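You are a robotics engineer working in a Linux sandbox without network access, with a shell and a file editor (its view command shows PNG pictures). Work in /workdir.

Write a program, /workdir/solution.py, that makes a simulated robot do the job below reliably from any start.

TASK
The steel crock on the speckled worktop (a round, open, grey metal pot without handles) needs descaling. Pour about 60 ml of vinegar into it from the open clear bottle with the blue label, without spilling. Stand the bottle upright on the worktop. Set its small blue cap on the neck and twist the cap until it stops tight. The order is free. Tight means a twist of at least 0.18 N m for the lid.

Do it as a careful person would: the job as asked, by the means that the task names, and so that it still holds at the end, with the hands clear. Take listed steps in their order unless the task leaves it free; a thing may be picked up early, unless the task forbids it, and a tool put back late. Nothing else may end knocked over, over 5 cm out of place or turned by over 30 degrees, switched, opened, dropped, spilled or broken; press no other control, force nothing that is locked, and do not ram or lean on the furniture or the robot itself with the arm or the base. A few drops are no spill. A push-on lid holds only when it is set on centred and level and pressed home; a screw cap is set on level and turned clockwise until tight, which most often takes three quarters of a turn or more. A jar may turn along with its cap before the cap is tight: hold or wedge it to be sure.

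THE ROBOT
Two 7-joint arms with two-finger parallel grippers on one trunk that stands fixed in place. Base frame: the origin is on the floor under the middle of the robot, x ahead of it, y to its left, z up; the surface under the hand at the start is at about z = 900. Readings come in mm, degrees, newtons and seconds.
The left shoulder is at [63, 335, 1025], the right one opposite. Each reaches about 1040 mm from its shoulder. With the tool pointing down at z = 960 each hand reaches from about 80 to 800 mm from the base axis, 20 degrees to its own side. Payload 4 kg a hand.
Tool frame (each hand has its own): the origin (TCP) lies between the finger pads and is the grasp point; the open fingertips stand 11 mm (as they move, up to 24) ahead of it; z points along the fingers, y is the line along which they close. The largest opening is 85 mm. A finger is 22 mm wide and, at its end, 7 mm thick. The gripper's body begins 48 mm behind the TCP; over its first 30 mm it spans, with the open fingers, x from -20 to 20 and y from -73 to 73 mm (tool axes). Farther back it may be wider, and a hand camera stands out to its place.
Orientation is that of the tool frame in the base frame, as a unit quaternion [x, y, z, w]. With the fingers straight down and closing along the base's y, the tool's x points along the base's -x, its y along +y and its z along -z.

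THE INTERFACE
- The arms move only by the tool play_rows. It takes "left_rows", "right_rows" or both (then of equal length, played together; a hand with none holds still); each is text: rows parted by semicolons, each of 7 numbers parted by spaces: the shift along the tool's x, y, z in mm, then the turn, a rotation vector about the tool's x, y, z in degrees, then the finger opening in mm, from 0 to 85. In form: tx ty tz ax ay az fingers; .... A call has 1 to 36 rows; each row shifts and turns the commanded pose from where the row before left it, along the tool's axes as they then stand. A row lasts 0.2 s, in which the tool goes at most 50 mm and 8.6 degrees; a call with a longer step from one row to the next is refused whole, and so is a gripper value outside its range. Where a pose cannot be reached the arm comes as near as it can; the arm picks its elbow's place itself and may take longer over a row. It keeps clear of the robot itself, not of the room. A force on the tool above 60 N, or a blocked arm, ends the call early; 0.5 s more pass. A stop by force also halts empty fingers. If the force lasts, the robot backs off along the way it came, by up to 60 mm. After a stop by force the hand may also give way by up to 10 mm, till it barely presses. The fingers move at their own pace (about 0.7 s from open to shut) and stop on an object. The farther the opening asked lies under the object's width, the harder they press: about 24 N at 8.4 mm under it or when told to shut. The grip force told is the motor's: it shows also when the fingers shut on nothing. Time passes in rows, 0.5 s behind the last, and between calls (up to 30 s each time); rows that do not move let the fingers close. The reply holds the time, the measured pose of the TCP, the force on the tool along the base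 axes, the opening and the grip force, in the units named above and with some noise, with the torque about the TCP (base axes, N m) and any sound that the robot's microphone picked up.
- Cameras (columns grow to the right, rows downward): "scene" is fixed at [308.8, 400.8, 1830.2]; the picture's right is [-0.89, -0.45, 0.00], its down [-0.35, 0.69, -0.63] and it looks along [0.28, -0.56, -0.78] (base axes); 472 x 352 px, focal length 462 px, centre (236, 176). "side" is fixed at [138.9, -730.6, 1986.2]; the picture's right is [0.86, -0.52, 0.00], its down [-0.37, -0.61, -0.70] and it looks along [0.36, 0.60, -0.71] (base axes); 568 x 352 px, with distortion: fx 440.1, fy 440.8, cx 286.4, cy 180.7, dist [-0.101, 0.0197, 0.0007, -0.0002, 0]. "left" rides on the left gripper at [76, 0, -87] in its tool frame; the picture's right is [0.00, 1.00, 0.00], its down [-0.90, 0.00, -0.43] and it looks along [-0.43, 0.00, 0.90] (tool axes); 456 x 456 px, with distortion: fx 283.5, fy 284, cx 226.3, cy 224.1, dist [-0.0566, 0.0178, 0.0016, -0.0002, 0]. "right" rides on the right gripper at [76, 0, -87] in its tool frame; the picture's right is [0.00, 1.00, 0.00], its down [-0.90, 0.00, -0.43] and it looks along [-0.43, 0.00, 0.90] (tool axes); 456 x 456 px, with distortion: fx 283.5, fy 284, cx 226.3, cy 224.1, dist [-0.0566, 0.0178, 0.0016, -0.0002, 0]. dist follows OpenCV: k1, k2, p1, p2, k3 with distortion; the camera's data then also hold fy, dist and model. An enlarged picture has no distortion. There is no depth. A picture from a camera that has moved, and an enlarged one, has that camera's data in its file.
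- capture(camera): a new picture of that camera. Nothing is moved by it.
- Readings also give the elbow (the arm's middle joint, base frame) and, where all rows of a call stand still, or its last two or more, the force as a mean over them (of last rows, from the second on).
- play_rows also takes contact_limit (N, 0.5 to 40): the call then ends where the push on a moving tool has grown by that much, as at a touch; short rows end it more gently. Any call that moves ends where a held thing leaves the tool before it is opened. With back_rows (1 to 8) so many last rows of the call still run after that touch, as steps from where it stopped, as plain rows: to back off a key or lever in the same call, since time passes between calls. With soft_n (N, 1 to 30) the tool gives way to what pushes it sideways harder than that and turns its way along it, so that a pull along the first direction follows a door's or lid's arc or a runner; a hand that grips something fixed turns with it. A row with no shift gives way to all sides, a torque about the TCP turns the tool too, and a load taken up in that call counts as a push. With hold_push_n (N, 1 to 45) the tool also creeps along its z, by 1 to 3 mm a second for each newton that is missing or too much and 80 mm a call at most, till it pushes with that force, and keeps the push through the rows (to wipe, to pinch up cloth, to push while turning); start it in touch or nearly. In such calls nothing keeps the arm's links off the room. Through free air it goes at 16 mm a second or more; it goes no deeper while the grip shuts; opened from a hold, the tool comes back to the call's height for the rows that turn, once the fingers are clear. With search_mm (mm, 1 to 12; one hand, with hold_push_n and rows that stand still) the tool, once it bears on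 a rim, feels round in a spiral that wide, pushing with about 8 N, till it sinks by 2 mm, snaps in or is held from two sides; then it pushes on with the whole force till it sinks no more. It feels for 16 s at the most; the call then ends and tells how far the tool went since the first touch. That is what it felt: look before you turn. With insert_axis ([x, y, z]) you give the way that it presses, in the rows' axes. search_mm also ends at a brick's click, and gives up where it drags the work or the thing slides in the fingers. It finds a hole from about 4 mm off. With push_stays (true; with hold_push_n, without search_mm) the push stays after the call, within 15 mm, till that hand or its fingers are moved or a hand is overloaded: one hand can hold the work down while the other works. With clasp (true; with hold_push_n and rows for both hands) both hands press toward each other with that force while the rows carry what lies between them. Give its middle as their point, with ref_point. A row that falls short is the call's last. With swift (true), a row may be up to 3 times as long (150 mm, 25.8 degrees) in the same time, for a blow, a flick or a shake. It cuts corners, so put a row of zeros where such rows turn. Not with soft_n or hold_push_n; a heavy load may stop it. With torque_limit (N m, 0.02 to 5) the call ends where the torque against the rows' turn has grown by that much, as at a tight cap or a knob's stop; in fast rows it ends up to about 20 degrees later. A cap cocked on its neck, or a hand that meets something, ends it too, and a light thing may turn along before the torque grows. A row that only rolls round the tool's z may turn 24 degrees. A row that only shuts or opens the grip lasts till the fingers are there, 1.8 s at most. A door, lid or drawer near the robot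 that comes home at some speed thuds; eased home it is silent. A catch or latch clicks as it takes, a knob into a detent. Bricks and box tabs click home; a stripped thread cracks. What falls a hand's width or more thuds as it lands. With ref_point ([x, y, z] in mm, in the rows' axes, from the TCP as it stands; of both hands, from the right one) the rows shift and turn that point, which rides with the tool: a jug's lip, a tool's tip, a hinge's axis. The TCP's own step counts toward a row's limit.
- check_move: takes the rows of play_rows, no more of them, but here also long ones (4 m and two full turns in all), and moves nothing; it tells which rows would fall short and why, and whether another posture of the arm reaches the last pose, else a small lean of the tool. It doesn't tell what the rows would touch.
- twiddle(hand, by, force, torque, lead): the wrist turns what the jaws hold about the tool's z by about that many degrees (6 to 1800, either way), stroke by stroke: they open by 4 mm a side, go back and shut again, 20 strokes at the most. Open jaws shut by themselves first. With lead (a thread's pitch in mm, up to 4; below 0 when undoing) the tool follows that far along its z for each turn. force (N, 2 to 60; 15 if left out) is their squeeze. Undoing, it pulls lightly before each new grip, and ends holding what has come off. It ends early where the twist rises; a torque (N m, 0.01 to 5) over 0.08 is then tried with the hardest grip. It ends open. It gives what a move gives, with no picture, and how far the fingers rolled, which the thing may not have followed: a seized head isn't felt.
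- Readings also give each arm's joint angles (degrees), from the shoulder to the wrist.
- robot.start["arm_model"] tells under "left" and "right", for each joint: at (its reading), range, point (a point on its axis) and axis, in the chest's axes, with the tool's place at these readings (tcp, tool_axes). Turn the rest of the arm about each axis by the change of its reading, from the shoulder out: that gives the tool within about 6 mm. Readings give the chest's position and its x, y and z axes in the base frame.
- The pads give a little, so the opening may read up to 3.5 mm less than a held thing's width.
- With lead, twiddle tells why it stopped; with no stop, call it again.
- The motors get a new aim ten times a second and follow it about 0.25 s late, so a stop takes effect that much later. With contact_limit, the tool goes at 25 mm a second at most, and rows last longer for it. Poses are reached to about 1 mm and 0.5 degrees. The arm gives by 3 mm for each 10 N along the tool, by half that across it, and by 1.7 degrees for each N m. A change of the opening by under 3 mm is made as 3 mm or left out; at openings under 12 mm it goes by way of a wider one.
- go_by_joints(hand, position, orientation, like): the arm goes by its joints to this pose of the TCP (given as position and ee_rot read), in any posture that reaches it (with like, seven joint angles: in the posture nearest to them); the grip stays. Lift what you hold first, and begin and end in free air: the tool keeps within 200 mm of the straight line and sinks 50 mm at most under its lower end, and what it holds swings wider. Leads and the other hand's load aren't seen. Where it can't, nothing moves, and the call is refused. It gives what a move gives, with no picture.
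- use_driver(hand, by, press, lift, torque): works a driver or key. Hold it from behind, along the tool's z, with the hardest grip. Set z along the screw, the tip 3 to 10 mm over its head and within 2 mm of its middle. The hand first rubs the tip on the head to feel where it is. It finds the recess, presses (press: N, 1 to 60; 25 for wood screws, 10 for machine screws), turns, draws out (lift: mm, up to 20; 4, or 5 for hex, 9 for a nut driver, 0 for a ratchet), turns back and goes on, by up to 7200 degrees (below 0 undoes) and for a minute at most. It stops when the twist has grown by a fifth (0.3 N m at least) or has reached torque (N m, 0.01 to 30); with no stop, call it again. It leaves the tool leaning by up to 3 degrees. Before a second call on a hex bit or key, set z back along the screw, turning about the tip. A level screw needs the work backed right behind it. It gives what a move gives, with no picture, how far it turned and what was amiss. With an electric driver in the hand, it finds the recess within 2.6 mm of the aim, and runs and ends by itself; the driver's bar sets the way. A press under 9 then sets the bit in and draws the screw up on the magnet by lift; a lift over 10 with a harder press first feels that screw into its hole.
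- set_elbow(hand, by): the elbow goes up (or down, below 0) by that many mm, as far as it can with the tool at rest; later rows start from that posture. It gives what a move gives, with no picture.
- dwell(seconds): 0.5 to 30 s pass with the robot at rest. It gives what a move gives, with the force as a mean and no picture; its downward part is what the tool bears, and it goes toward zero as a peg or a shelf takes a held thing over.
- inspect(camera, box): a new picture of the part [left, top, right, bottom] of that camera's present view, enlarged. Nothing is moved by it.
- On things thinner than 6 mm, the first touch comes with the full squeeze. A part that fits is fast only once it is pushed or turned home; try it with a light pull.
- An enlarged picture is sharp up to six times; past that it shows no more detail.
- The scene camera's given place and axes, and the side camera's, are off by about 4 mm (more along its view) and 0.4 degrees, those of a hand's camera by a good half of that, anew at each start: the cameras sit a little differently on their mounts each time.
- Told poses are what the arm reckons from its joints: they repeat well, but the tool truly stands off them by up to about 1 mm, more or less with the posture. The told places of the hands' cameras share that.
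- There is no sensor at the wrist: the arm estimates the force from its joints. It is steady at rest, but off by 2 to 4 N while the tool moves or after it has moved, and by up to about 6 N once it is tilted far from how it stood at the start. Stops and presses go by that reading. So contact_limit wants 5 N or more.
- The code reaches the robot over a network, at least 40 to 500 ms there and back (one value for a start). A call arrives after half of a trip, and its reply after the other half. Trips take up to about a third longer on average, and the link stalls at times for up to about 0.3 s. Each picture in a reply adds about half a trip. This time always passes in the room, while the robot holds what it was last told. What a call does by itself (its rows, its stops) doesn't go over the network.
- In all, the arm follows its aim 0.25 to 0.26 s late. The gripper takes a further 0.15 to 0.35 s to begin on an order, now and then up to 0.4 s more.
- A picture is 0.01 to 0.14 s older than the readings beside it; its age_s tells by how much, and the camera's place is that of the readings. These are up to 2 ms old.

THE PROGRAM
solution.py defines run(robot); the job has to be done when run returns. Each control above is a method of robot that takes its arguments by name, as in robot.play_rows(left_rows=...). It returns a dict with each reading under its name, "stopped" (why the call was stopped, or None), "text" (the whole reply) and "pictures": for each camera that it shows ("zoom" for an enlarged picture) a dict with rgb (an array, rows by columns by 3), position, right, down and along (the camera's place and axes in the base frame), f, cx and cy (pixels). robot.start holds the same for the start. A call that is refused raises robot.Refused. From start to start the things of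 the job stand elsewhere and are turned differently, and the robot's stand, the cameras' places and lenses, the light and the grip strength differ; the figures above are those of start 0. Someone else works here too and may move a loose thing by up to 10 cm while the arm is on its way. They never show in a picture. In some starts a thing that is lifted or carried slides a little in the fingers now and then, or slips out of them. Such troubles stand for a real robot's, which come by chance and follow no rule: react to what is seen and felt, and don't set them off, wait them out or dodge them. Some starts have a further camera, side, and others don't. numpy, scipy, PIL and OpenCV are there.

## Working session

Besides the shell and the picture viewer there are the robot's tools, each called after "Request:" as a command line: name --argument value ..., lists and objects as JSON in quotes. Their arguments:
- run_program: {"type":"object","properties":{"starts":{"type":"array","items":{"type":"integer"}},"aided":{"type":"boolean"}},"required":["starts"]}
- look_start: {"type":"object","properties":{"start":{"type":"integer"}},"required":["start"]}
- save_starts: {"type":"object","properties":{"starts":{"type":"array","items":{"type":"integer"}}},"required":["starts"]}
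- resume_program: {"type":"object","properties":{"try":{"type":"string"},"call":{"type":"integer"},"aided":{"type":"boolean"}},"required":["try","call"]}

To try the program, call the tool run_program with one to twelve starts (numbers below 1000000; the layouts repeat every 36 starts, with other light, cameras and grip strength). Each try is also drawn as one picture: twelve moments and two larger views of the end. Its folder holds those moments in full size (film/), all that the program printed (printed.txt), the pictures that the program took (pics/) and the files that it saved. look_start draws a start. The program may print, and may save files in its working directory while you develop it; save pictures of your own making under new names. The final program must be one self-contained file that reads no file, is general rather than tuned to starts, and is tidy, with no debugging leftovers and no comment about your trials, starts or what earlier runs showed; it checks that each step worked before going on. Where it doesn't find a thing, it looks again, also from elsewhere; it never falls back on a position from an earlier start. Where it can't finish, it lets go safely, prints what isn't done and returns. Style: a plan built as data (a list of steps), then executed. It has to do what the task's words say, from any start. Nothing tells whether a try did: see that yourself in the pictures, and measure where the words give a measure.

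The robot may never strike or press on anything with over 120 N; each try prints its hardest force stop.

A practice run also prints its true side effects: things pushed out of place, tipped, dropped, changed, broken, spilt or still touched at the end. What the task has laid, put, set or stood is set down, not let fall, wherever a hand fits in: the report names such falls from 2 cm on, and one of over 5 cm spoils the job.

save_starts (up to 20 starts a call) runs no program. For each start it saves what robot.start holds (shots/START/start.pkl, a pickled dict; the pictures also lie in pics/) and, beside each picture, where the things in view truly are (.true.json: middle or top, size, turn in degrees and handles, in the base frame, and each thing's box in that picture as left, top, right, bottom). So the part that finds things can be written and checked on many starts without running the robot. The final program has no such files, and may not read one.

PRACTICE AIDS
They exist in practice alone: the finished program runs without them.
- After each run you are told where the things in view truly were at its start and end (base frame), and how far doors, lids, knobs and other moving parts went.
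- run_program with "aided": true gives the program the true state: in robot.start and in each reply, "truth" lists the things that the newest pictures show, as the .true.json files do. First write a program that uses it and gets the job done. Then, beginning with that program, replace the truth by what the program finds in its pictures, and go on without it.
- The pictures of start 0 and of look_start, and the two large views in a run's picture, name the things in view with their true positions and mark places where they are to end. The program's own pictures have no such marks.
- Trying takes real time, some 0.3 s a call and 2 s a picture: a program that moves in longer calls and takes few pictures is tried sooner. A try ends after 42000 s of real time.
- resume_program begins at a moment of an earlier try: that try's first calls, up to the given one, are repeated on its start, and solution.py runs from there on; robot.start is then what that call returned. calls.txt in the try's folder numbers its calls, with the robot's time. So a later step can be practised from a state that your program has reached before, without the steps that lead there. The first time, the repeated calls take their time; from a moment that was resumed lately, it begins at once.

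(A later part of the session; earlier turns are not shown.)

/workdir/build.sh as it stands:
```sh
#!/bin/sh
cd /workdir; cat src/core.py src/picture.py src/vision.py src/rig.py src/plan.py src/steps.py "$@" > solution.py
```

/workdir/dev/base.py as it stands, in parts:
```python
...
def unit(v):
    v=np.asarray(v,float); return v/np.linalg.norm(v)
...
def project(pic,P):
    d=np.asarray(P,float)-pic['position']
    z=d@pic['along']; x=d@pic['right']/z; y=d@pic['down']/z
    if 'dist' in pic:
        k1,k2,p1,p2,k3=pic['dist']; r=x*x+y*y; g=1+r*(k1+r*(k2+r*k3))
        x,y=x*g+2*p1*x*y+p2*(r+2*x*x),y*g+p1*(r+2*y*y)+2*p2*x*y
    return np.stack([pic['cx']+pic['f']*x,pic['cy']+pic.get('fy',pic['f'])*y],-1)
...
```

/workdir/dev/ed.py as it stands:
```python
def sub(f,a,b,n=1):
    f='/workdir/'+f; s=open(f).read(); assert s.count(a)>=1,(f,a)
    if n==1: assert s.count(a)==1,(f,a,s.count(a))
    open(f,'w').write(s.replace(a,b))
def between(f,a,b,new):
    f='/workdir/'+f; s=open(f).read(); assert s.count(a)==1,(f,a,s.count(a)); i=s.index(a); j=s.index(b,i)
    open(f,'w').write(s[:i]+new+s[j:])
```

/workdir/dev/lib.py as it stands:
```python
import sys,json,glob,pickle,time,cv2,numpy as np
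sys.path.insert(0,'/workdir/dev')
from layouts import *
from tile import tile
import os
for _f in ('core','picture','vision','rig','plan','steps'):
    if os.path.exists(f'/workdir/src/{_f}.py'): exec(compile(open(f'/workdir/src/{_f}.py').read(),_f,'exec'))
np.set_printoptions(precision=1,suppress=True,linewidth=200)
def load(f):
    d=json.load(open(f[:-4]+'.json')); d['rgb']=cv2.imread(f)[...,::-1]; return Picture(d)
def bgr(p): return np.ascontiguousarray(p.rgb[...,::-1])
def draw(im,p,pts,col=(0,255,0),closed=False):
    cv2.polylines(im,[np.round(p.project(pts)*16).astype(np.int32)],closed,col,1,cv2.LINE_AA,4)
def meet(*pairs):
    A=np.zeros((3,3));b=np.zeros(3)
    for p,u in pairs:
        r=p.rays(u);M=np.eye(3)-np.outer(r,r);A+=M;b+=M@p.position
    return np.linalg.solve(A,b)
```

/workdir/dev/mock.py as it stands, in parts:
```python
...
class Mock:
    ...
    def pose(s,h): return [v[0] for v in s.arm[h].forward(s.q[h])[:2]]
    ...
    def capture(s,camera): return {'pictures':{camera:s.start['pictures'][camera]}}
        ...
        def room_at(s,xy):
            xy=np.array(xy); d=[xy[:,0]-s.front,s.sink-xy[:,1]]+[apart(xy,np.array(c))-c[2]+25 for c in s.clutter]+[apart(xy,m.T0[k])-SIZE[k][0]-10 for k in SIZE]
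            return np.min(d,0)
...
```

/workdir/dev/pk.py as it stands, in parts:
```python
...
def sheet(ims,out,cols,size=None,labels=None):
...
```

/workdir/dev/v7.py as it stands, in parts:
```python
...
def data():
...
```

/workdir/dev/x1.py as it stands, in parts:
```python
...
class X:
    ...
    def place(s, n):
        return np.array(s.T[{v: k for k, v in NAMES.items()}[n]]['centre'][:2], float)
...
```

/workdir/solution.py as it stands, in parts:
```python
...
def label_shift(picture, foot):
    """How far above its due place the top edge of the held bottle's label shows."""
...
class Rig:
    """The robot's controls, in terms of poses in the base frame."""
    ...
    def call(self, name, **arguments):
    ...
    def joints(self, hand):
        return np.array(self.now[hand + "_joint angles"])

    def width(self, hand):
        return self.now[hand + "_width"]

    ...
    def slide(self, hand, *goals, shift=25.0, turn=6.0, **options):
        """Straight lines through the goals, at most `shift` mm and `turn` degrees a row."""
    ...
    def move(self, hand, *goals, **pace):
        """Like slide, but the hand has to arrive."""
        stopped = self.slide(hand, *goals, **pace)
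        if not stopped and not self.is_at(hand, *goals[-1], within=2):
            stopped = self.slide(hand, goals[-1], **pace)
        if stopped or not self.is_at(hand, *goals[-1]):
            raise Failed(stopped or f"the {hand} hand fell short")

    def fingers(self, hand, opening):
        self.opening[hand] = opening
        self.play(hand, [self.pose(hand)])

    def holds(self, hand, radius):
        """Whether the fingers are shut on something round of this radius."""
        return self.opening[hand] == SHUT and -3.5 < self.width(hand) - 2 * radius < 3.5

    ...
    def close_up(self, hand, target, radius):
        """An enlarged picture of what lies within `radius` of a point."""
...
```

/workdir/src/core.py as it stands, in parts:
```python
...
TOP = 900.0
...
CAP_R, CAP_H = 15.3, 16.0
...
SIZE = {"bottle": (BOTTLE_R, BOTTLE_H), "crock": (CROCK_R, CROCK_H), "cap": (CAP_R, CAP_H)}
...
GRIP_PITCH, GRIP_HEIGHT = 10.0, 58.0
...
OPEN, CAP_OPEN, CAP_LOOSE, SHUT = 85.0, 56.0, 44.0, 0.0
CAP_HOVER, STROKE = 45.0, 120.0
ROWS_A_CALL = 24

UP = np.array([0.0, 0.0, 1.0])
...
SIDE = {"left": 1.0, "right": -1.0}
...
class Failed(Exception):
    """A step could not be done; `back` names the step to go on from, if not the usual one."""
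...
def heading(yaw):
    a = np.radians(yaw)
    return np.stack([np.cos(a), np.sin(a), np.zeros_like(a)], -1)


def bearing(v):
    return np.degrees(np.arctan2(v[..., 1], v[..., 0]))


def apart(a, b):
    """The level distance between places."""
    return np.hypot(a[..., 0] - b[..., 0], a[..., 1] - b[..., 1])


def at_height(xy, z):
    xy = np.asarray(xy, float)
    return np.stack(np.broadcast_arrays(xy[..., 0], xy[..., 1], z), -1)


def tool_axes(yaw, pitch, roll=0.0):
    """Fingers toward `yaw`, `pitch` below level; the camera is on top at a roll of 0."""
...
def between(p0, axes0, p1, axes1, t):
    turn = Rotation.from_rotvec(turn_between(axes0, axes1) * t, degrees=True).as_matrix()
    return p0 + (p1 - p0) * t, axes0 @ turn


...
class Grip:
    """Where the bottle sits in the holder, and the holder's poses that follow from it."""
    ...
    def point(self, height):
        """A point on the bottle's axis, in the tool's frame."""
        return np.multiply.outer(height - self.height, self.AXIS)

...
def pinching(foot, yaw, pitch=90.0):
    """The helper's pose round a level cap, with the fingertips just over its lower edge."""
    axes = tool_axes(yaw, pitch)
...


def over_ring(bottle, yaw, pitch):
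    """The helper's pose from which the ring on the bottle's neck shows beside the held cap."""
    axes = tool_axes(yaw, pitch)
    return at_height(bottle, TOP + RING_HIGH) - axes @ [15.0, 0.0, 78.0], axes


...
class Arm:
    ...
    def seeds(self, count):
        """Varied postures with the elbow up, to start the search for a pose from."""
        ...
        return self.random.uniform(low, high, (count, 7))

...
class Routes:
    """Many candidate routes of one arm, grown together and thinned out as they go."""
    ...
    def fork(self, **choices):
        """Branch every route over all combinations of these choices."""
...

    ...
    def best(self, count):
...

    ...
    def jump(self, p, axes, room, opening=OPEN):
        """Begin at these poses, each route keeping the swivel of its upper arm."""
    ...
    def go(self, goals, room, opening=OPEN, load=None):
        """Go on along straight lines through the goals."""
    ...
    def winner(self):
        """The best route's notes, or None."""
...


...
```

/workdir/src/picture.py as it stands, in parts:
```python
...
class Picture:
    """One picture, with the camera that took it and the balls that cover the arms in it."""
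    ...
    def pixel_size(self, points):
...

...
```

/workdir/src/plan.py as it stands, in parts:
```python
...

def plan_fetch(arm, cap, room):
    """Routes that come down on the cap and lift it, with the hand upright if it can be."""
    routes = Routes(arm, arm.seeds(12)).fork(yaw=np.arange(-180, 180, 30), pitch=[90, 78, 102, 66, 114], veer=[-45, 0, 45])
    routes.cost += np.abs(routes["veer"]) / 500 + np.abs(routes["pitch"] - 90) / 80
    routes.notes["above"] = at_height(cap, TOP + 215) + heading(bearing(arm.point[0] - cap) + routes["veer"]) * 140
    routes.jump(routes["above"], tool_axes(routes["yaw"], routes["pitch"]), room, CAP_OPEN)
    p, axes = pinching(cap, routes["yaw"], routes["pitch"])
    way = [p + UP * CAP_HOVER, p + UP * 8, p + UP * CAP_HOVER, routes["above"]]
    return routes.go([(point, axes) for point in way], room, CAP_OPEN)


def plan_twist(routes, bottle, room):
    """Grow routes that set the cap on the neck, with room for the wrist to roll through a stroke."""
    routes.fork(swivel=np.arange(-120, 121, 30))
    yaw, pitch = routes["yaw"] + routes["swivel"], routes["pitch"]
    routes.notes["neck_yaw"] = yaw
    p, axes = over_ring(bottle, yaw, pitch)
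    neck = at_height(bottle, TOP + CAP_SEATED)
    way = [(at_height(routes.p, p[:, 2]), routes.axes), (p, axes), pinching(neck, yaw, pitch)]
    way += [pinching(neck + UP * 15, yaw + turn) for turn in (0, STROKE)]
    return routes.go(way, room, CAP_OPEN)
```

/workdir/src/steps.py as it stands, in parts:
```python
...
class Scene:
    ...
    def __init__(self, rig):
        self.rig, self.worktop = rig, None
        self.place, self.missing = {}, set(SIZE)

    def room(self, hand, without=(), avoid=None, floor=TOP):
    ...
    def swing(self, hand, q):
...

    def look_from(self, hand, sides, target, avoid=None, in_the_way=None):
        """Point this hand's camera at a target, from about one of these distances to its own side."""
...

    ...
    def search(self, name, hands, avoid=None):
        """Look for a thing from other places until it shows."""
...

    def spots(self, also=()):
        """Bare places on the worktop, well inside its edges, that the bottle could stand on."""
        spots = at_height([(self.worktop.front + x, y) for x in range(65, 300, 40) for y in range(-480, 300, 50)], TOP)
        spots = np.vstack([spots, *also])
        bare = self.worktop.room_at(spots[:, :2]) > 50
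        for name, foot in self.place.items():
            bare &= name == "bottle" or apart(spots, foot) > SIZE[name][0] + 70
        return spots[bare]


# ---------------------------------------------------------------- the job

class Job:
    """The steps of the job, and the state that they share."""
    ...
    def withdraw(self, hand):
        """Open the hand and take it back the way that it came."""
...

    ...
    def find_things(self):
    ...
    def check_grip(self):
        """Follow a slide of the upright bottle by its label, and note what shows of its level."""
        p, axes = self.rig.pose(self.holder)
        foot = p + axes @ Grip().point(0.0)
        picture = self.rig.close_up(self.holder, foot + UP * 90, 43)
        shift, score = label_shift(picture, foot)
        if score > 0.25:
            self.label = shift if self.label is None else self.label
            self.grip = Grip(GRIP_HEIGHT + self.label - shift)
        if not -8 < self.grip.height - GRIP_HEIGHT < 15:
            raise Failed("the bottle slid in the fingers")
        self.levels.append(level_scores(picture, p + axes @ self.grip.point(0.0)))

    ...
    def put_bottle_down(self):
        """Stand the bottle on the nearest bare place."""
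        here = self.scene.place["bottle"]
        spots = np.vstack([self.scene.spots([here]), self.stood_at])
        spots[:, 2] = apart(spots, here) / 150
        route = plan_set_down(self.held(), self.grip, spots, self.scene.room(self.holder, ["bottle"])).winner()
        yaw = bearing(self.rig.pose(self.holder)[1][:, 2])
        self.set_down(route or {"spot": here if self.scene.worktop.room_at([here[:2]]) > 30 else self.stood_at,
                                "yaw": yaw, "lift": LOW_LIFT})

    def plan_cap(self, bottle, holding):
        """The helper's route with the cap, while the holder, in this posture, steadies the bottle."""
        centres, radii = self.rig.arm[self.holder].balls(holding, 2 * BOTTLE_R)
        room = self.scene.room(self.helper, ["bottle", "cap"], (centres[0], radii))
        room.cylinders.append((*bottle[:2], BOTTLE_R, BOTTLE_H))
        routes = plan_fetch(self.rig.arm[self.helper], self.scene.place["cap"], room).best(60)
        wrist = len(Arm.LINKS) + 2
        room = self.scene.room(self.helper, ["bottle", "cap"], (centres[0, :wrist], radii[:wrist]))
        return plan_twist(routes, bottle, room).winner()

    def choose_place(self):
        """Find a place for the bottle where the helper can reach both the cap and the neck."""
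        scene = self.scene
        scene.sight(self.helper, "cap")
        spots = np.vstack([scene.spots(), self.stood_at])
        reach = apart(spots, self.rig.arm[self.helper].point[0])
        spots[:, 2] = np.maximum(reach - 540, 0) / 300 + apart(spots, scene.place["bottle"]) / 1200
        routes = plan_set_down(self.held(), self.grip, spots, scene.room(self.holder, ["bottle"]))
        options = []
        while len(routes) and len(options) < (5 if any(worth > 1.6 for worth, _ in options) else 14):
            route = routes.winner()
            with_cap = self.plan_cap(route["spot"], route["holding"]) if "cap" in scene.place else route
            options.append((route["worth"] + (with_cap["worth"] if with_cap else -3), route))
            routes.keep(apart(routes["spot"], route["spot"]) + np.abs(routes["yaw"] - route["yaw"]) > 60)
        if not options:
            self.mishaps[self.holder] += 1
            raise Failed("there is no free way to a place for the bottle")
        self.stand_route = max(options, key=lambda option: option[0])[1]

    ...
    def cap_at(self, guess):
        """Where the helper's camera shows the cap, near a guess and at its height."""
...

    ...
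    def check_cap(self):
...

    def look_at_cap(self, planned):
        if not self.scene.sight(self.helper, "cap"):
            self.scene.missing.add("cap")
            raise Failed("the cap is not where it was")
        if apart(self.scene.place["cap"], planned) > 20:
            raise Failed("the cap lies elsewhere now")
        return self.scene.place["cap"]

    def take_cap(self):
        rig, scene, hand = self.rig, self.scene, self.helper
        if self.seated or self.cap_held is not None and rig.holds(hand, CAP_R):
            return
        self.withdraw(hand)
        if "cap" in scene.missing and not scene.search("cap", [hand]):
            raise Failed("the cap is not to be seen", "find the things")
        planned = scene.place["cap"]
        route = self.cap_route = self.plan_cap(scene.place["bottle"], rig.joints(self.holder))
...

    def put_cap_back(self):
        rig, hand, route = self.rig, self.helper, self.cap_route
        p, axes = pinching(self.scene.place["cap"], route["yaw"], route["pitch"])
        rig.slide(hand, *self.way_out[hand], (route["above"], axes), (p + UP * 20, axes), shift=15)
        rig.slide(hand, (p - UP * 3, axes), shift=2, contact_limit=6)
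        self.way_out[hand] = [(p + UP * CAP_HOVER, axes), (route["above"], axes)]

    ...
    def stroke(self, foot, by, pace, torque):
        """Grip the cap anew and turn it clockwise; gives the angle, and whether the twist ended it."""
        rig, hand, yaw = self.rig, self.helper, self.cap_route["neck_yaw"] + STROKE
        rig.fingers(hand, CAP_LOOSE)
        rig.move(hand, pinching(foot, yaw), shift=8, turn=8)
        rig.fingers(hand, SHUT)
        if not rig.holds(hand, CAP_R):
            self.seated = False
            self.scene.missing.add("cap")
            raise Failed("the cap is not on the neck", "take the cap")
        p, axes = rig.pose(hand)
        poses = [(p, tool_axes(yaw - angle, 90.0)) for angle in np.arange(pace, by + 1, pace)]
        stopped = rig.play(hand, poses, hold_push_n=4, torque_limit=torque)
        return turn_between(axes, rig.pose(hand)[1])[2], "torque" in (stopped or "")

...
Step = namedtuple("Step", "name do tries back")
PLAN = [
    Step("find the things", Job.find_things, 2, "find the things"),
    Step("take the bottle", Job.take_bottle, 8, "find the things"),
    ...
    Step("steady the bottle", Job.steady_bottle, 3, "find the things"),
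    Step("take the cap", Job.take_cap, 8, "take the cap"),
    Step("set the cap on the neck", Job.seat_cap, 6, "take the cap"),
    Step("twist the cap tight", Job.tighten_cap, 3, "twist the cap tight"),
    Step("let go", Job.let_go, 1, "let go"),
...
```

```bash
cd /workdir/dev; python3 - <<'E'
from ed import *
sub('src/steps.py','''        shift, score = label_shift(picture, foot)
        if score > 0.25:
            self.label = shift if self.label is None else self.label
            self.grip = Grip(GRIP_HEIGHT + self.label - shift)
        if not -8 < self.grip.height - GRIP_HEIGHT < 15:
''','''        (shift, score), before = label_shift(picture, foot), self.grip.height
        if score > 0.25:
            self.label = shift if self.label is None else self.label
            self.grip = Grip(GRIP_HEIGHT + self.label - shift)
        if abs(self.grip.height - before) > 4 and not -8 < self.grip.height - GRIP_HEIGHT < 15:
''')
between('src/plan.py','def plan_fetch(','def plan_twist(','''def plan_fetch(arm, cap, room, yaws, pitches):
    """Routes that come down on the cap and lift it, with the hand upright if it can be."""
    routes = Routes(arm, arm.seeds(12)).fork(yaw=yaws, pitch=pitches, veer=[-45, 0, 45])
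    routes.cost += np.abs(routes["veer"]) / 500
    routes.notes["above"] = at_height(cap, TOP + 215) + heading(bearing(arm.point[0] - cap) + routes["veer"]) * 140
    routes.jump(routes["above"], tool_axes(routes["yaw"], routes["pitch"]), room, CAP_OPEN)
    p, axes = pinching(cap, routes["yaw"], routes["pitch"])
    return routes.go([(p + UP * lift, axes) for lift in (CAP_HOVER, 8, CAP_HOVER)], room, CAP_OPEN)


def plan_righting(routes, top, spots, room):
    """Grow routes that lay a fallen cap on a spot with its top more upward, or at least toward the arm."""
    routes.fork(spot=spots, swivel=np.arange(-150, 181, 30), tip=[-90, 0, 90])
    routes.keep(np.abs(routes["pitch"] + routes["tip"] - 78) < 46)
    p, axes = laying(routes["spot"], routes["yaw"] + routes["swivel"], routes["pitch"] + routes["tip"])
    top = routes.notes["top"] = np.einsum("nij,nj->ni", axes, top @ routes.axes)
    toward_arm = heading(bearing(routes.arm.point[0] - routes["spot"]))
    routes.cost += routes["spot"][:, 2] - (top * (UP + 0.4 * toward_arm)).sum(1)
    way = [p + UP * CAP_HOVER, p + UP * 5, p + UP * CAP_HOVER, routes["above"]]
    return routes.go([(point, axes) for point in way], room, CAP_OPEN)


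''')
sub('src/plan.py','''    routes.fork(swivel=np.arange(-120, 121, 30))
''','''    routes.cost += np.abs(routes["pitch"] - 90) / 80
    routes.best(60).go([(routes["above"], routes.axes)], room, CAP_OPEN).fork(swivel=np.arange(-120, 121, 30))
''')
sub('src/core.py','''def over_ring(''','''def laying(spot, yaw, pitch):
    """The helper's pose with a cap that it has turned over just above the worktop."""
    axes = tool_axes(yaw, pitch)
    return at_height(spot, TOP + CAP_R) - 17 * axes[..., 2], axes


def over_ring(''')
sub('src/steps.py','''        routes = plan_fetch(self.rig.arm[self.helper], self.scene.place["cap"], room).best(60)
''','''        routes = plan_fetch(self.rig.arm[self.helper], self.scene.place["cap"], room, ALL_ROUND, [90, 78, 102, 66, 114])
''')
sub('src/core.py','''ROWS_A_CALL = 24
''','''ALL_ROUND = np.arange(-180, 180, 30)
ROWS_A_CALL = 24
''')
sub('src/steps.py','''        self.place, self.missing = {}, set(SIZE)
''','''        self.place, self.missing, self.cap_top = {}, set(SIZE), UP
''')
between('src/steps.py','    def spots(self','''

# ---------------------------------------------------------------- the job''','''    def spots(self, thing, also=()):
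        """Bare places on the worktop, well inside its edges, that this thing could be put on."""
        spots = at_height([(self.worktop.front + x, y) for x in range(65, 300, 40) for y in range(-480, 300, 50)], TOP)
        spots = np.vstack([spots, *also])
        bare = self.worktop.room_at(spots[:, :2]) > 50
        for name, foot in self.place.items():
            bare &= name == thing or apart(spots, foot) > SIZE[name][0] + 70
        return spots[bare]
''')
sub('src/steps.py','self.scene.spots([here])','self.scene.spots("bottle", [here])')
sub('src/steps.py','scene.spots(), self.stood_at','scene.spots("bottle"), self.stood_at')
between('src/steps.py','    def take_cap(self):','    def put_cap_back(','''    def pinch_cap(self, route):
        """Come down on the cap along the route, looking at it twice, shut the fingers and lift it a little."""
        rig, scene, hand = self.rig, self.scene, self.helper
        if not route:
            self.mishaps[self.holder] += 1
            raise Failed("there is no free way with the cap", "find the things")
        self.cap_route, planned = route, (scene.place["cap"], scene.cap_top)
        rig.fingers(hand, CAP_OPEN)
        if not scene.swing(hand, route["posture"]):
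            raise Failed("there is no free way to the cap")
        p, axes = pinching(self.look_at_cap(*planned), route["yaw"], route["pitch"])
        self.way_out[hand] = [(p + UP * CAP_HOVER, axes), (route["above"], axes)]
        rig.move(hand, (p + UP * CAP_HOVER, axes), shift=20)
        cap = self.look_at_cap(*planned)
        p, axes = pinching(cap, route["yaw"], route["pitch"])
        rig.move(hand, (p + UP * 22, axes), shift=10)
        rig.slide(hand, (p, axes), shift=4, contact_limit=8)
        rig.fingers(hand, SHUT)
        self.check_cap()
        p, axes = rig.pose(hand)
        self.cap_held = axes.T @ (self.cap_at(cap) - p)
        rig.move(hand, self.way_out[hand][0], shift=8)
        self.way_out[hand] = self.way_out[hand][1:]
        self.check_cap()

    def find_cap(self):
        if self.seated or self.cap_held is not None and self.rig.holds(self.helper, CAP_R):
            return
        self.cap_held = None
        self.withdraw(self.helper)
        if "cap" in self.scene.missing and not self.scene.search("cap", [self.helper]):
            raise Failed("the cap is not to be seen", "find the things")

    def turn_cap_over(self):
        """Take the cap across its sides and lay it down with its top nearer to up."""
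        rig, scene, hand = self.rig, self.scene, self.helper
        cap, top, room = scene.place["cap"], scene.cap_top, scene.room(hand, ["cap"])
        yaws = ALL_ROUND if abs(top[2]) > 0.5 else bearing(top) + np.array([0, 180])
        spots = np.vstack([scene.spots("cap"), cap])
        spots[:, 2] = np.abs(apart(spots, rig.arm[hand].point[0]) - 500) / 800 + apart(spots, cap) / 2000
        routes = plan_fetch(rig.arm[hand], cap, room, yaws, [33, 66, 90, 114, 123]).best(60)
        route = plan_righting(routes, top, spots[np.argsort(spots[:, 2])[:6]], room).winner()
        self.pinch_cap(route)
        p, axes = laying(route["spot"], route["yaw"] + route["swivel"], route["pitch"] + route["tip"])
        self.way_out[hand] = [(route["above"], axes)]
        rig.move(hand, (p + UP * CAP_HOVER, axes), (p + UP * 15, axes), shift=12)
        rig.slide(hand, (p, axes), shift=2, contact_limit=6)
        self.way_out[hand].insert(0, (p + UP * CAP_HOVER, axes))
        scene.place["cap"], scene.cap_top, self.cap_held = at_height(route["spot"], TOP), route["top"], None
        self.withdraw(hand)

    def right_cap(self):
        for _ in range(4):
            if self.scene.cap_top[2] > 0.5:
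                return
            self.turn_cap_over()
        raise Failed("the cap stays the wrong way up")

    def take_cap(self):
        if not self.seated and self.cap_held is None:
            self.pinch_cap(self.plan_cap(self.scene.place["bottle"], self.rig.joints(self.holder)))
            self.rig.move(self.helper, *self.way_out[self.helper], shift=15)
            self.check_cap()

''')
sub('src/steps.py','''    def look_at_cap(self, planned):
''','''    def look_at_cap(self, planned, top):
''')
sub('src/steps.py','''        if apart(self.scene.place["cap"], planned) > 20:
            raise Failed("the cap lies elsewhere now")
''','''        if apart(self.scene.place["cap"], planned) > 20 or self.scene.cap_top @ top < 0.97:
            raise Failed("the cap lies otherwise now")
''')
between('src/steps.py','''    Step("take the cap",''','''    Step("twist the cap tight"''','''    Step("find the cap", Job.find_cap, 4, "find the things"),
    Step("turn the cap the right way up", Job.right_cap, 8, "find the cap"),
    Step("take the cap", Job.take_cap, 8, "find the cap"),
    Step("set the cap on the neck", Job.seat_cap, 6, "find the cap"),
''')
sub('src/steps.py','''"the cap is not on the neck", "take the cap")''','''"the cap is not on the neck", "find the cap")''')
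sub('src/steps.py','''Job.find_things, 2,''','''Job.find_things, 3,''')
E
cd ..; cat > dev/e8.py <<'E'


# ======== experiment: turn the cap over and back, saving pictures ========
import pickle, traceback
np.set_printoptions(precision=2, suppress=True, linewidth=200)
def run(robot):
    T, pics, out = {}, [], open('diag.txt', 'w')
    def say(*a): print(*a, file=out, flush=True)
    def note(r):
        for t in r.get('truth') or []: T[t['name']] = t
    note(robot.start); call = Rig.call
    def logged(self, name, **k):
        r = call(self, name, **k); note(r)
        if r.get('stopped'): say('stop', r['stopped'][:80], self.pose(job.helper)[0])
        if r.get('heard'): say('heard', r['heard'])
        return r
    Rig.call = logged
    job = Job(robot); rig, scene = job.rig, job.scene
    job.find_things()
    sign = [1.0]
    def keep(tag, hand, p):
        pics.append(dict(tag=tag, hand=hand, data={k: v for k, v in p.data.items()}, lid=dict(T['lid']), top=sign[0] * scene.cap_top, joints={h: rig.joints(h) for h in SIDE}, width={h: rig.width(h) for h in SIDE}))
    def sight(hand, name, picture=None):
        guess = at_height(T['lid']['centre'], TOP)
        keep('near', hand, rig.close_up(hand, guess + UP * 9, 55))
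        scene.place['cap'] = at_height(T['lid']['centre'], TOP); say(' lid', T['lid']['centre'], T['lid']['yaw'], T['lid']['tilt'], 'top', sign[0] * scene.cap_top, '%.0f' % bearing(sign[0] * scene.cap_top)); return True
    scene.sight = sight
    job.holder, job.helper = ('left', 'right') if scene.place['cap'][1] < 0 else ('right', 'left')
    scene.look_from(job.holder, [520], scene.place['cap'])
    try:
        for sign[0] in -1.0, 1.0:
            scene.cap_top = -UP
            for _ in range(4):
                if scene.cap_top[2] > 0.5: break
                job.turn_cap_over(); r = job.cap_route
                say({k: r[k] for k in ('yaw', 'pitch', 'swivel', 'tip', 'spot', 'safe')})
                if scene.look_from(job.helper, [330], scene.place['cap']):
                    keep('whole', job.helper, rig.capture(job.helper)); keep('far', job.helper, rig.close_up(job.helper, scene.place['cap'] + UP * 9, 55))
                keep('far', job.holder, rig.close_up(job.holder, scene.place['cap'] + UP * 9, 55))
                scene.place['cap'] = at_height(T['lid']['centre'], TOP); say(' lid', T['lid']['centre'], T['lid']['yaw'], T['lid']['tilt'])
            if sign[0] < 0:
                # look at the upside-down cap as the usual fetch does
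                route = plan_fetch(rig.arm[job.helper], scene.place['cap'], scene.room(job.helper, ['cap']), ALL_ROUND, [90, 78, 102]).winner()
                if route and scene.swing(job.helper, route['posture']):
                    sight(job.helper, 'cap'); p, axes = pinching(scene.place['cap'], route['yaw'], route['pitch'])
                    rig.move(job.helper, (p + UP * CAP_HOVER, axes)); sight(job.helper, 'cap'); rig.move(job.helper, (route['above'], axes))
    except Exception: say(traceback.format_exc())
    pickle.dump(pics, open('pics.pkl', 'wb'))
E
./build.sh dev/e8.py; python3 -c "import ast;ast.parse(open('solution.py').read())"; cd dev; timeout 500 python3 mock.py 0 0 1 2 3 27 30 2>&1 | tail
```

```text
0 0 l pour [('0.73', 35)] spot [ 510. -167.] cap 1.43 pitch 90 slack 16 short 0.0 calls 82 hops 19 11s ['Done.']
1 0 l pour [('0.73', 35)] spot [ 467. -280.] cap 0.98 pitch 90 slack 17 short 0.0 calls 78 hops 18 11s ['Done.']
2 0 l pour [('0.73', 35)] spot [ 467. -280.] cap 0.99 pitch 90 slack 17 short 0.0 calls 81 hops 21 13s ['Done.']
3 0 l pour [('0.73', 35)] spot [ 477. -130.] cap 1.11 pitch 66 slack 17 short 0.0 calls 82 hops 20 14s ['Done.']
27 0 l pour [('0.73', 35)] spot [ 477. -130.] cap 1.13 pitch 90 slack 13 short 0.0 calls 86 hops 24 10s ['Done.']
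30 0 l pour [('0.73', 35)] spot [ 512. -187.] cap 1.12 pitch 90 slack 13 short 0.0 calls 82 hops 21 13s ['Done.']
```

Request:
run_program --starts '[3501,3538,3575,3613,3651,3690]' --aided true

```text
start 3501: the program ran to its end; ended at 248 s after 126 calls; force stops 0; side effects: none; picture: runs/020_start3501/film.png
truly, at the start (base frame, mm): condiment bottle middle [431.0, -86.0, 993.0], turned 96.0 degrees; steel crock middle [662.0, -149.0, 962.0], turned -5.0 degrees; right kitchen unit worktop top [630.0, -518.0, 900.0], turned -90.0 degrees; lid middle [630.0, 20.0, 909.0], turned -90.0 degrees
truly, at the end (base frame, mm): condiment bottle middle [431.0, -86.0, 993.0], turned 96.0 degrees; steel crock middle [662.0, -149.0, 962.0], turned -5.0 degrees; right kitchen unit worktop top [630.0, -518.0, 900.0], turned -90.0 degrees; mug middle [473.0, -558.0, 944.0], turned 79.0 degrees; lid middle [513.0, 132.0, 909.0], turned 60.0 degrees; tap spout middle [792.0, 549.0, 1172.0], turned to 0.0 degrees (shut 0.0, open 60.0)
truly, parts that move: tap lever turns from 0 (shut) to 40 (open) degrees: 0 at the start, 0 to 0 on the way, 0 at the end; tap spout turns from 0 (shut) to 60 (open) degrees: 0 at the start, 0 to 0 on the way, 0 at the end

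start 3538: the program ran to its end; ended at 249 s after 131 calls; force stops 0; side effects: none; picture: runs/020_start3538/film.png
truly, at the start (base frame, mm): condiment bottle middle [682.0, -128.0, 993.0], turned 158.0 degrees; steel crock middle [724.0, 185.0, 962.0], turned -118.0 degrees; right kitchen unit worktop top [680.0, -468.0, 900.0], turned -90.0 degrees; mug middle [523.0, -485.0, 944.0], turned 79.0 degrees
truly, at the end (base frame, mm): condiment bottle middle [682.0, -128.0, 993.0], turned 158.0 degrees; steel crock middle [817.0, 187.0, 962.0], turned -119.0 degrees; right kitchen unit worktop top [680.0, -468.0, 900.0], turned -90.0 degrees; mug middle [523.0, -485.0, 944.0], turned 79.0 degrees; lid middle [532.0, 263.0, 909.0], turned -47.0 degrees
truly, parts that move: dishwasher program dial turns from 0 (shut) to 240 (open) degrees: 0 at the start, 0 to 0 on the way, 0 at the end

start 3575: the program ran to its end; ended at 63 s after 39 calls; force stops 0; side effects: none; picture: runs/020_start3575/film.png
truly, at the start (base frame, mm): condiment bottle middle [417.0, -100.0, 993.0], turned -178.0 degrees; steel crock middle [593.0, -112.0, 962.0], turned 71.0 degrees; right kitchen unit worktop top [630.0, -518.0, 900.0], turned -90.0 degrees; lid middle [630.0, 20.0, 909.0], turned -90.0 degrees
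truly, at the end (base frame, mm): condiment bottle middle [417.0, -100.0, 993.0], turned -178.0 degrees; steel crock middle [593.0, -112.0, 962.0], turned 71.0 degrees; right kitchen unit worktop top [630.0, -518.0, 900.0], turned -90.0 degrees; lid middle [631.0, 28.0, 909.0], turned -95.0 degrees; mug middle [473.0, -610.0, 944.0], turned 79.0 degrees; whisk middle [892.0, -555.0, 1231.0], turned -90.0 degrees; plate middle [790.0, -500.0, 911.0], turned -90.0 degrees; skimmer middle [892.0, -650.0, 1219.0], turned -90.0 degrees

start 3613: the program ran to its end; ended at 259 s after 129 calls; force stops 0; side effects: none; picture: runs/020_start3613/film.png
truly, at the start (base frame, mm): condiment bottle middle [652.0, -198.0, 993.0], turned 42.0 degrees; steel crock middle [815.0, 116.0, 962.0], turned 68.0 degrees; right kitchen unit worktop top [630.0, -568.0, 900.0], turned -90.0 degrees; mug middle [473.0, -311.0, 944.0], turned 79.0 degrees
truly, at the end (base frame, mm): condiment bottle middle [652.0, -198.0, 993.0], turned 42.0 degrees; steel crock middle [815.0, 116.0, 962.0], turned 68.0 degrees; right kitchen unit worktop top [630.0, -568.0, 900.0], turned -90.0 degrees; mug middle [473.0, -311.0, 944.0], turned 79.0 degrees; lid middle [477.0, -78.0, 909.0], turned -53.0 degrees; tap spout middle [792.0, 499.0, 1172.0], turned to 0.0 degrees (shut 0.0, open 60.0)
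truly, parts that move: tap spout turns from 0 (shut) to 60 (open) degrees: 0 at the start, 0 to 0 on the way, 0 at the end

start 3651: the program ran to its end; ended at 250 s after 133 calls; force stops 0; side effects: none; picture: runs/020_start3651/film.png
truly, at the start (base frame, mm): condiment bottle middle [816.0, -96.0, 993.0], turned -37.0 degrees; steel crock middle [799.0, 268.0, 962.0], turned -64.0 degrees; right kitchen unit worktop top [680.0, -468.0, 900.0], turned -90.0 degrees; mug middle [523.0, -403.0, 944.0], turned 79.0 degrees
truly, at the end (base frame, mm): condiment bottle middle [816.0, -96.0, 993.0], turned -37.0 degrees; steel crock middle [799.0, 268.0, 962.0], turned -64.0 degrees; right kitchen unit worktop top [680.0, -468.0, 900.0], turned -90.0 degrees; mug middle [523.0, -403.0, 944.0], turned 79.0 degrees; lid middle [485.0, 77.0, 909.0], turned -16.0 degrees
truly, parts that move: dishwasher program dial turns from 0 (shut) to 240 (open) degrees: 0 at the start, 0 to 0 on the way, 0 at the end

start 3690: the program ran to its end; ended at 303 s after 132 calls; force stops 0; side effects: none; picture: runs/020_start3690/film.png
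truly, at the start (base frame, mm): condiment bottle middle [586.0, -88.0, 993.0], turned -83.0 degrees; steel crock middle [772.0, 34.0, 962.0], turned 2.0 degrees; right kitchen unit worktop top [580.0, -518.0, 900.0], turned -90.0 degrees; mug middle [423.0, -318.0, 944.0], turned 79.0 degrees; lid middle [580.0, 20.0, 909.0], turned -90.0 degrees
truly, at the end (base frame, mm): condiment bottle middle [586.0, -88.0, 993.0], turned -83.0 degrees; steel crock middle [772.0, 34.0, 962.0], turned 2.0 degrees; right kitchen unit worktop top [580.0, -518.0, 900.0], turned -90.0 degrees; mug middle [423.0, -318.0, 944.0], turned 79.0 degrees; tap spout middle [742.0, 549.0, 1172.0], turned to 0.0 degrees (shut 0.0, open 60.0); lid middle [424.0, -23.0, 909.0], turned -176.0 degrees
truly, parts that move: dishwasher program dial turns from 0 (shut) to 240 (open) degrees: 0 at the start, 0 to 0 on the way, 0 at the end; tap spout turns from 0 (shut) to 60 (open) degrees: 0 at the start, 0 to 0 on the way, 0 at the end
```

```bash
cd /workdir; for d in runs/020_*; do echo $d; cut -c1-220 $d/diag.txt | sed 's/np.float64//g'; done
```

```text
runs/020_start3501
 lid [630.0, 20.0, 909.0] -90.0 0 top [0. 0. 1.] 0
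 lid [630.0, 20.0, 909.0] -90.0 0 top [0. 0. 1.] 0
{'yaw': (-90.0), 'pitch': (33.0), 'swivel': (150.0), 'tip': (90.0), 'spot': array([557.  , 170.  ,   0.11]), 'safe': (1.4071102616015154)}
 lid [555.0, 162.0, 916.0] 150.0 90
 lid [555.0, 162.0, 916.0] 150.0 90 top [ 0.5   0.87 -0.  ] 60
 lid [555.0, 162.0, 916.0] 150.0 90 top [ 0.5   0.87 -0.  ] 60
{'yaw': (-120.00000000000001), 'pitch': (123.0), 'swivel': (0.0), 'tip': (-90.0), 'spot': array([517.  , 120.  ,   0.03]), 'safe': (1.5)}
 lid [518.0, 121.0, 916.0] -133.0 179
 lid [518.0, 121.0, 916.0] -133.0 179 top [-0. -0. -1.] -176
 lid [518.0, 121.0, 916.0] -133.0 179 top [-0. -0. -1.] -176
 lid [518.0, 121.0, 916.0] -133.0 179 top [-0. -0. -1.] -180
 lid [518.0, 121.0, 916.0] -133.0 179 top [-0. -0. -1.] -180
{'yaw': (-120.0), 'pitch': (33.0), 'swivel': (30.0), 'tip': (90.0), 'spot': array([517., 120.,   0.]), 'safe': (1.0522931259839026)}
 lid [513.0, 129.0, 916.0] -1.0 90
 lid [513.0, 129.0, 916.0] -1.0 90 top [-0.  1.  0.] 90
 lid [513.0, 129.0, 916.0] -1.0 90 top [-0.  1.  0.] 90
{'yaw': (270.0), 'pitch': (33.0), 'swivel': (-30.0), 'tip': (90.0), 'spot': array([513.  , 129.  ,   0.01]), 'safe': (1.5)}
 lid [513.0, 132.0, 909.0] 60.0 0
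runs/020_start3538
 lid [680.0, 70.0, 909.0] -90.0 0 top [0. 0. 1.] 0
 lid [680.0, 70.0, 909.0] -90.0 0 top [0. 0. 1.] 0
{'yaw': (30.0), 'pitch': (33.0), 'swivel': (30.0), 'tip': (90.0), 'spot': array([537.  , 220.  ,   0.12]), 'safe': (1.2762692797589301)}
 lid [535.0, 209.0, 916.0] -30.0 90
 lid [535.0, 209.0, 916.0] -30.0 90 top [ 0.5   0.87 -0.  ] 60
 lid [535.0, 209.0, 916.0] -30.0 90 top [ 0.5   0.87 -0.  ] 60
{'yaw': (-120.00000000000001), 'pitch': (123.0), 'swivel': (30.0), 'tip': (-90.0), 'spot': array([535.  , 209.  ,   0.01]), 'safe': (1.5)}
 lid [532.0, 212.0, 909.0] 20.0 180
 lid [532.0, 212.0, 909.0] 20.0 180 top [-0. -0. -1.] -150
 lid [532.0, 212.0, 909.0] 20.0 180 top [-0. -0. -1.] -150
 lid [532.0, 212.0, 909.0] 20.0 180 top [-0. -0. -1.] -180
 lid [532.0, 212.0, 909.0] 20.0 180 top [-0. -0. -1.] -180
{'yaw': (60.0), 'pitch': (33.0), 'swivel': (0.0), 'tip': (90.0), 'spot': array([537.  , 270.  ,   0.05]), 'safe': (1.5)}
 lid [534.0, 261.0, 916.0] -29.0 90
 lid [534.0, 261.0, 916.0] -29.0 90 top [-0.5  -0.87  0.  ] -120
 lid [534.0, 261.0, 916.0] -29.0 90 top [-0.5  -0.87  0.  ] -120
{'yaw': (-120.00000000000001), 'pitch': (123.0), 'swivel': (30.0), 'tip': (-90.0), 'spot': array([534.  , 261.  ,   0.03]), 'safe': (1.5)}
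 lid [532.0, 263.0, 909.0] -47.0 0
runs/020_start3575
 lid [630.0, 20.0, 909.0] -90.0 0 top [0. 0. 1.] 0
 lid [630.0, 20.0, 909.0] -90.0 0 top [0. 0. 1.] 0
stop stopped in row 5 (left hand): the held thing left the tool; the commanded pose i [630.7  32.9 961.4]
Traceback (most recent call last):
  File "solution.py", line 1499, in run
    job.turn_cap_over(); r = job.cap_route
    ~~~~~~~~~~~~~~~~~^^
  File "solution.py", line 1316, in turn_cap_over
    self.pinch_cap(route)
    ~~~~~~~~~~~~~~^^^^^^^
  File "solution.py", line 1295, in pinch_cap
    rig.move(hand, self.way_out[hand][0], shift=8)
    ~~~~~~~~^^^^^^^^^^^^^^^^^^^^^^^^^^^^^^^^^^^^^^
  File "solution.py", line 743, in move
    raise Failed(stopped or f"the {hand} hand fell short")
<run_path>.Failed: stopped in row 5 (left hand): the held thing left the tool; the commanded pose is now the measured one

runs/020_start3613
 lid [630.0, -30.0, 909.0] -90.0 0 top [0. 0. 1.] 0
 lid [630.0, -30.0, 909.0] -90.0 0 top [0. 0. 1.] 0
{'yaw': (-120.0), 'pitch': (123.0), 'swivel': (60.0), 'tip': (-90.0), 'spot': array([472.  , -30.  ,   0.09]), 'safe': (1.5)}
 lid [475.0, -36.0, 916.0] 30.0 90
 lid [475.0, -36.0, 916.0] 30.0 90 top [-0.5   0.87 -0.  ] 120
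 lid [475.0, -36.0, 916.0] 30.0 90 top [-0.5   0.87 -0.  ] 120
{'yaw': (-59.99999999999999), 'pitch': (123.0), 'swivel': (30.0), 'tip': (-90.0), 'spot': array([475.  , -36.  ,   0.01]), 'safe': (1.5)}
 lid [475.0, -35.0, 916.0] 123.0 180
 lid [475.0, -35.0, 916.0] 123.0 180 top [-0.  0. -1.] 95
 lid [475.0, -35.0, 916.0] 123.0 180 top [-0.  0. -1.] 95
 lid [475.0, -35.0, 916.0] 123.0 180 top [-0. -0. -1.] -180
 lid [475.0, -35.0, 916.0] 123.0 180 top [-0. -0. -1.] -180
{'yaw': (120.0), 'pitch': (123.0), 'swivel': (0.0), 'tip': (-90.0), 'spot': array([472.  , -80.  ,   0.05]), 'safe': (1.5)}
 lid [474.0, -77.0, 916.0] 30.0 90
 lid [474.0, -77.0, 916.0] 30.0 90 top [-0.5   0.87  0.  ] 120
 lid [474.0, -77.0, 916.0] 30.0 90 top [-0.5   0.87  0.  ] 120
{'yaw': (119.99999999999999), 'pitch': (123.0), 'swivel': (0.0), 'tip': (-90.0), 'spot': array([474.  , -77.  ,   0.02]), 'safe': (1.5)}
 lid [477.0, -78.0, 909.0] -53.0 0
runs/020_start3651
 lid [680.0, 70.0, 909.0] -90.0 0 top [0. 0. 1.] 0
 lid [680.0, 70.0, 909.0] -90.0 0 top [0. 0. 1.] 0
{'yaw': (-180.0), 'pitch': (123.0), 'swivel': (60.0), 'tip': (-90.0), 'spot': array([527. , 170. ,   0.1]), 'safe': (1.4294600441547218)}
 lid [522.0, 167.0, 916.0] -30.0 90
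 lid [522.0, 167.0, 916.0] -30.0 90 top [ 0.5   0.87 -0.  ] 60
 lid [522.0, 167.0, 916.0] -30.0 90 top [ 0.5   0.87 -0.  ] 60
{'yaw': (-119.99999999999999), 'pitch': (123.0), 'swivel': (0.0), 'tip': (-90.0), 'spot': array([527.  , 170.  ,   0.01]), 'safe': (1.5)}
 lid [531.0, 167.0, 909.0] -15.0 180
 lid [531.0, 167.0, 909.0] -15.0 180 top [ 0. -0. -1.] -38
 lid [531.0, 167.0, 909.0] -15.0 180 top [ 0. -0. -1.] -38
 lid [531.0, 167.0, 909.0] -15.0 180 top [-0. -0. -1.] -180
 lid [531.0, 167.0, 909.0] -15.0 180 top [-0. -0. -1.] -180
{'yaw': (-90.0), 'pitch': (33.0), 'swivel': (0.0), 'tip': (90.0), 'spot': array([487.  ,  70.  ,   0.05]), 'safe': (1.3385128454586976)}
 lid [489.0, 77.0, 916.0] 1.0 90
 lid [489.0, 77.0, 916.0] 1.0 90 top [-0.  1.  0.] 90
 lid [489.0, 77.0, 916.0] 1.0 90 top [-0.  1.  0.] 90
{'yaw': (90.00000000000001), 'pitch': (123.0), 'swivel': (-30.0), 'tip': (-90.0), 'spot': array([489.,  77.,   0.]), 'safe': (1.5)}
 lid [485.0, 77.0, 909.0] -16.0 0
runs/020_start3690
 lid [580.0, 20.0, 909.0] -90.0 0 top [0. 0. 1.] 0
 lid [580.0, 20.0, 909.0] -90.0 0 top [0. 0. 1.] 0
{'yaw': (90.0), 'pitch': (123.0), 'swivel': (-30.0), 'tip': (-90.0), 'spot': array([462.  ,  20.  ,   0.07]), 'safe': (1.5)}
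 lid [465.0, 22.0, 916.0] 150.0 90
 lid [465.0, 22.0, 916.0] 150.0 90 top [-0.5  -0.87 -0.  ] -120
 lid [465.0, 22.0, 916.0] 150.0 90 top [-0.5  -0.87 -0.  ] -120
{'yaw': (240.0), 'pitch': (33.0), 'swivel': (0.0), 'tip': (90.0), 'spot': array([465.  ,  22.  ,   0.01]), 'safe': (1.5)}
 lid [466.0, 24.0, 909.0] 70.0 180
 lid [466.0, 24.0, 909.0] 70.0 180 top [ 0. -0. -1.] -22
 lid [466.0, 24.0, 909.0] 70.0 180 top [ 0. -0. -1.] -22
 lid [466.0, 24.0, 909.0] 70.0 180 top [-0. -0. -1.] -180
 lid [466.0, 24.0, 909.0] 70.0 180 top [-0. -0. -1.] -180
{'yaw': (-120.0), 'pitch': (33.0), 'swivel': (0.0), 'tip': (90.0), 'spot': array([422.  , -30.  ,   0.05]), 'safe': (1.5)}
 lid [422.0, -22.0, 916.0] 151.0 90
 lid [422.0, -22.0, 916.0] 151.0 90 top [0.5  0.87 0.  ] 60
 lid [422.0, -22.0, 916.0] 151.0 90 top [0.5  0.87 0.  ] 60
{'yaw': (240.0), 'pitch': (33.0), 'swivel': (-30.0), 'tip': (90.0), 'spot': array([422.  , -22.  ,   0.01]), 'safe': (1.5)}
 lid [424.0, -23.0, 909.0] -176.0 0
```

```bash
cd /workdir/dev; cat > c1.py <<'E'
from pk import *
def caps():
    out=[]
    for r in sorted(glob.glob('/workdir/runs/020_*/pics.pkl')):
        for d in pickle.load(open(r,'rb')):
            d['p']=Picture(d['data']); d['run']=r.split('start')[1][:4]; d['foot']=at_height(d['lid']['centre'],TOP)
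            d['state']='up' if d['lid']['tilt']<20 else 'side' if d['lid']['tilt']<120 else 'down'
            out.append(d)
    return out
if __name__=='__main__':
    D=[d for d in caps() if d['tag']!='whole' and d['run'] in sys.argv[1:]]
    ims=[];lab=[]
    for d in D:
        p=d['p']; c=p.project(np.array(d['lid']['centre'])); h=int(30/p.pixel_size(d['foot']))
        ims.append(cv2.getRectSubPix(bgr(p),(2*h,2*h),tuple(map(float,c)))); lab.append(f"{d['state']} {d['tag']} {d['top']@unit(p.position-d['foot']):.1f}")
    sheet(ims,'/workdir/v/c1.png',9,150,lab); print(len(ims))
E
python3 c1.py 3501 3538 3613
```

```text
54
```

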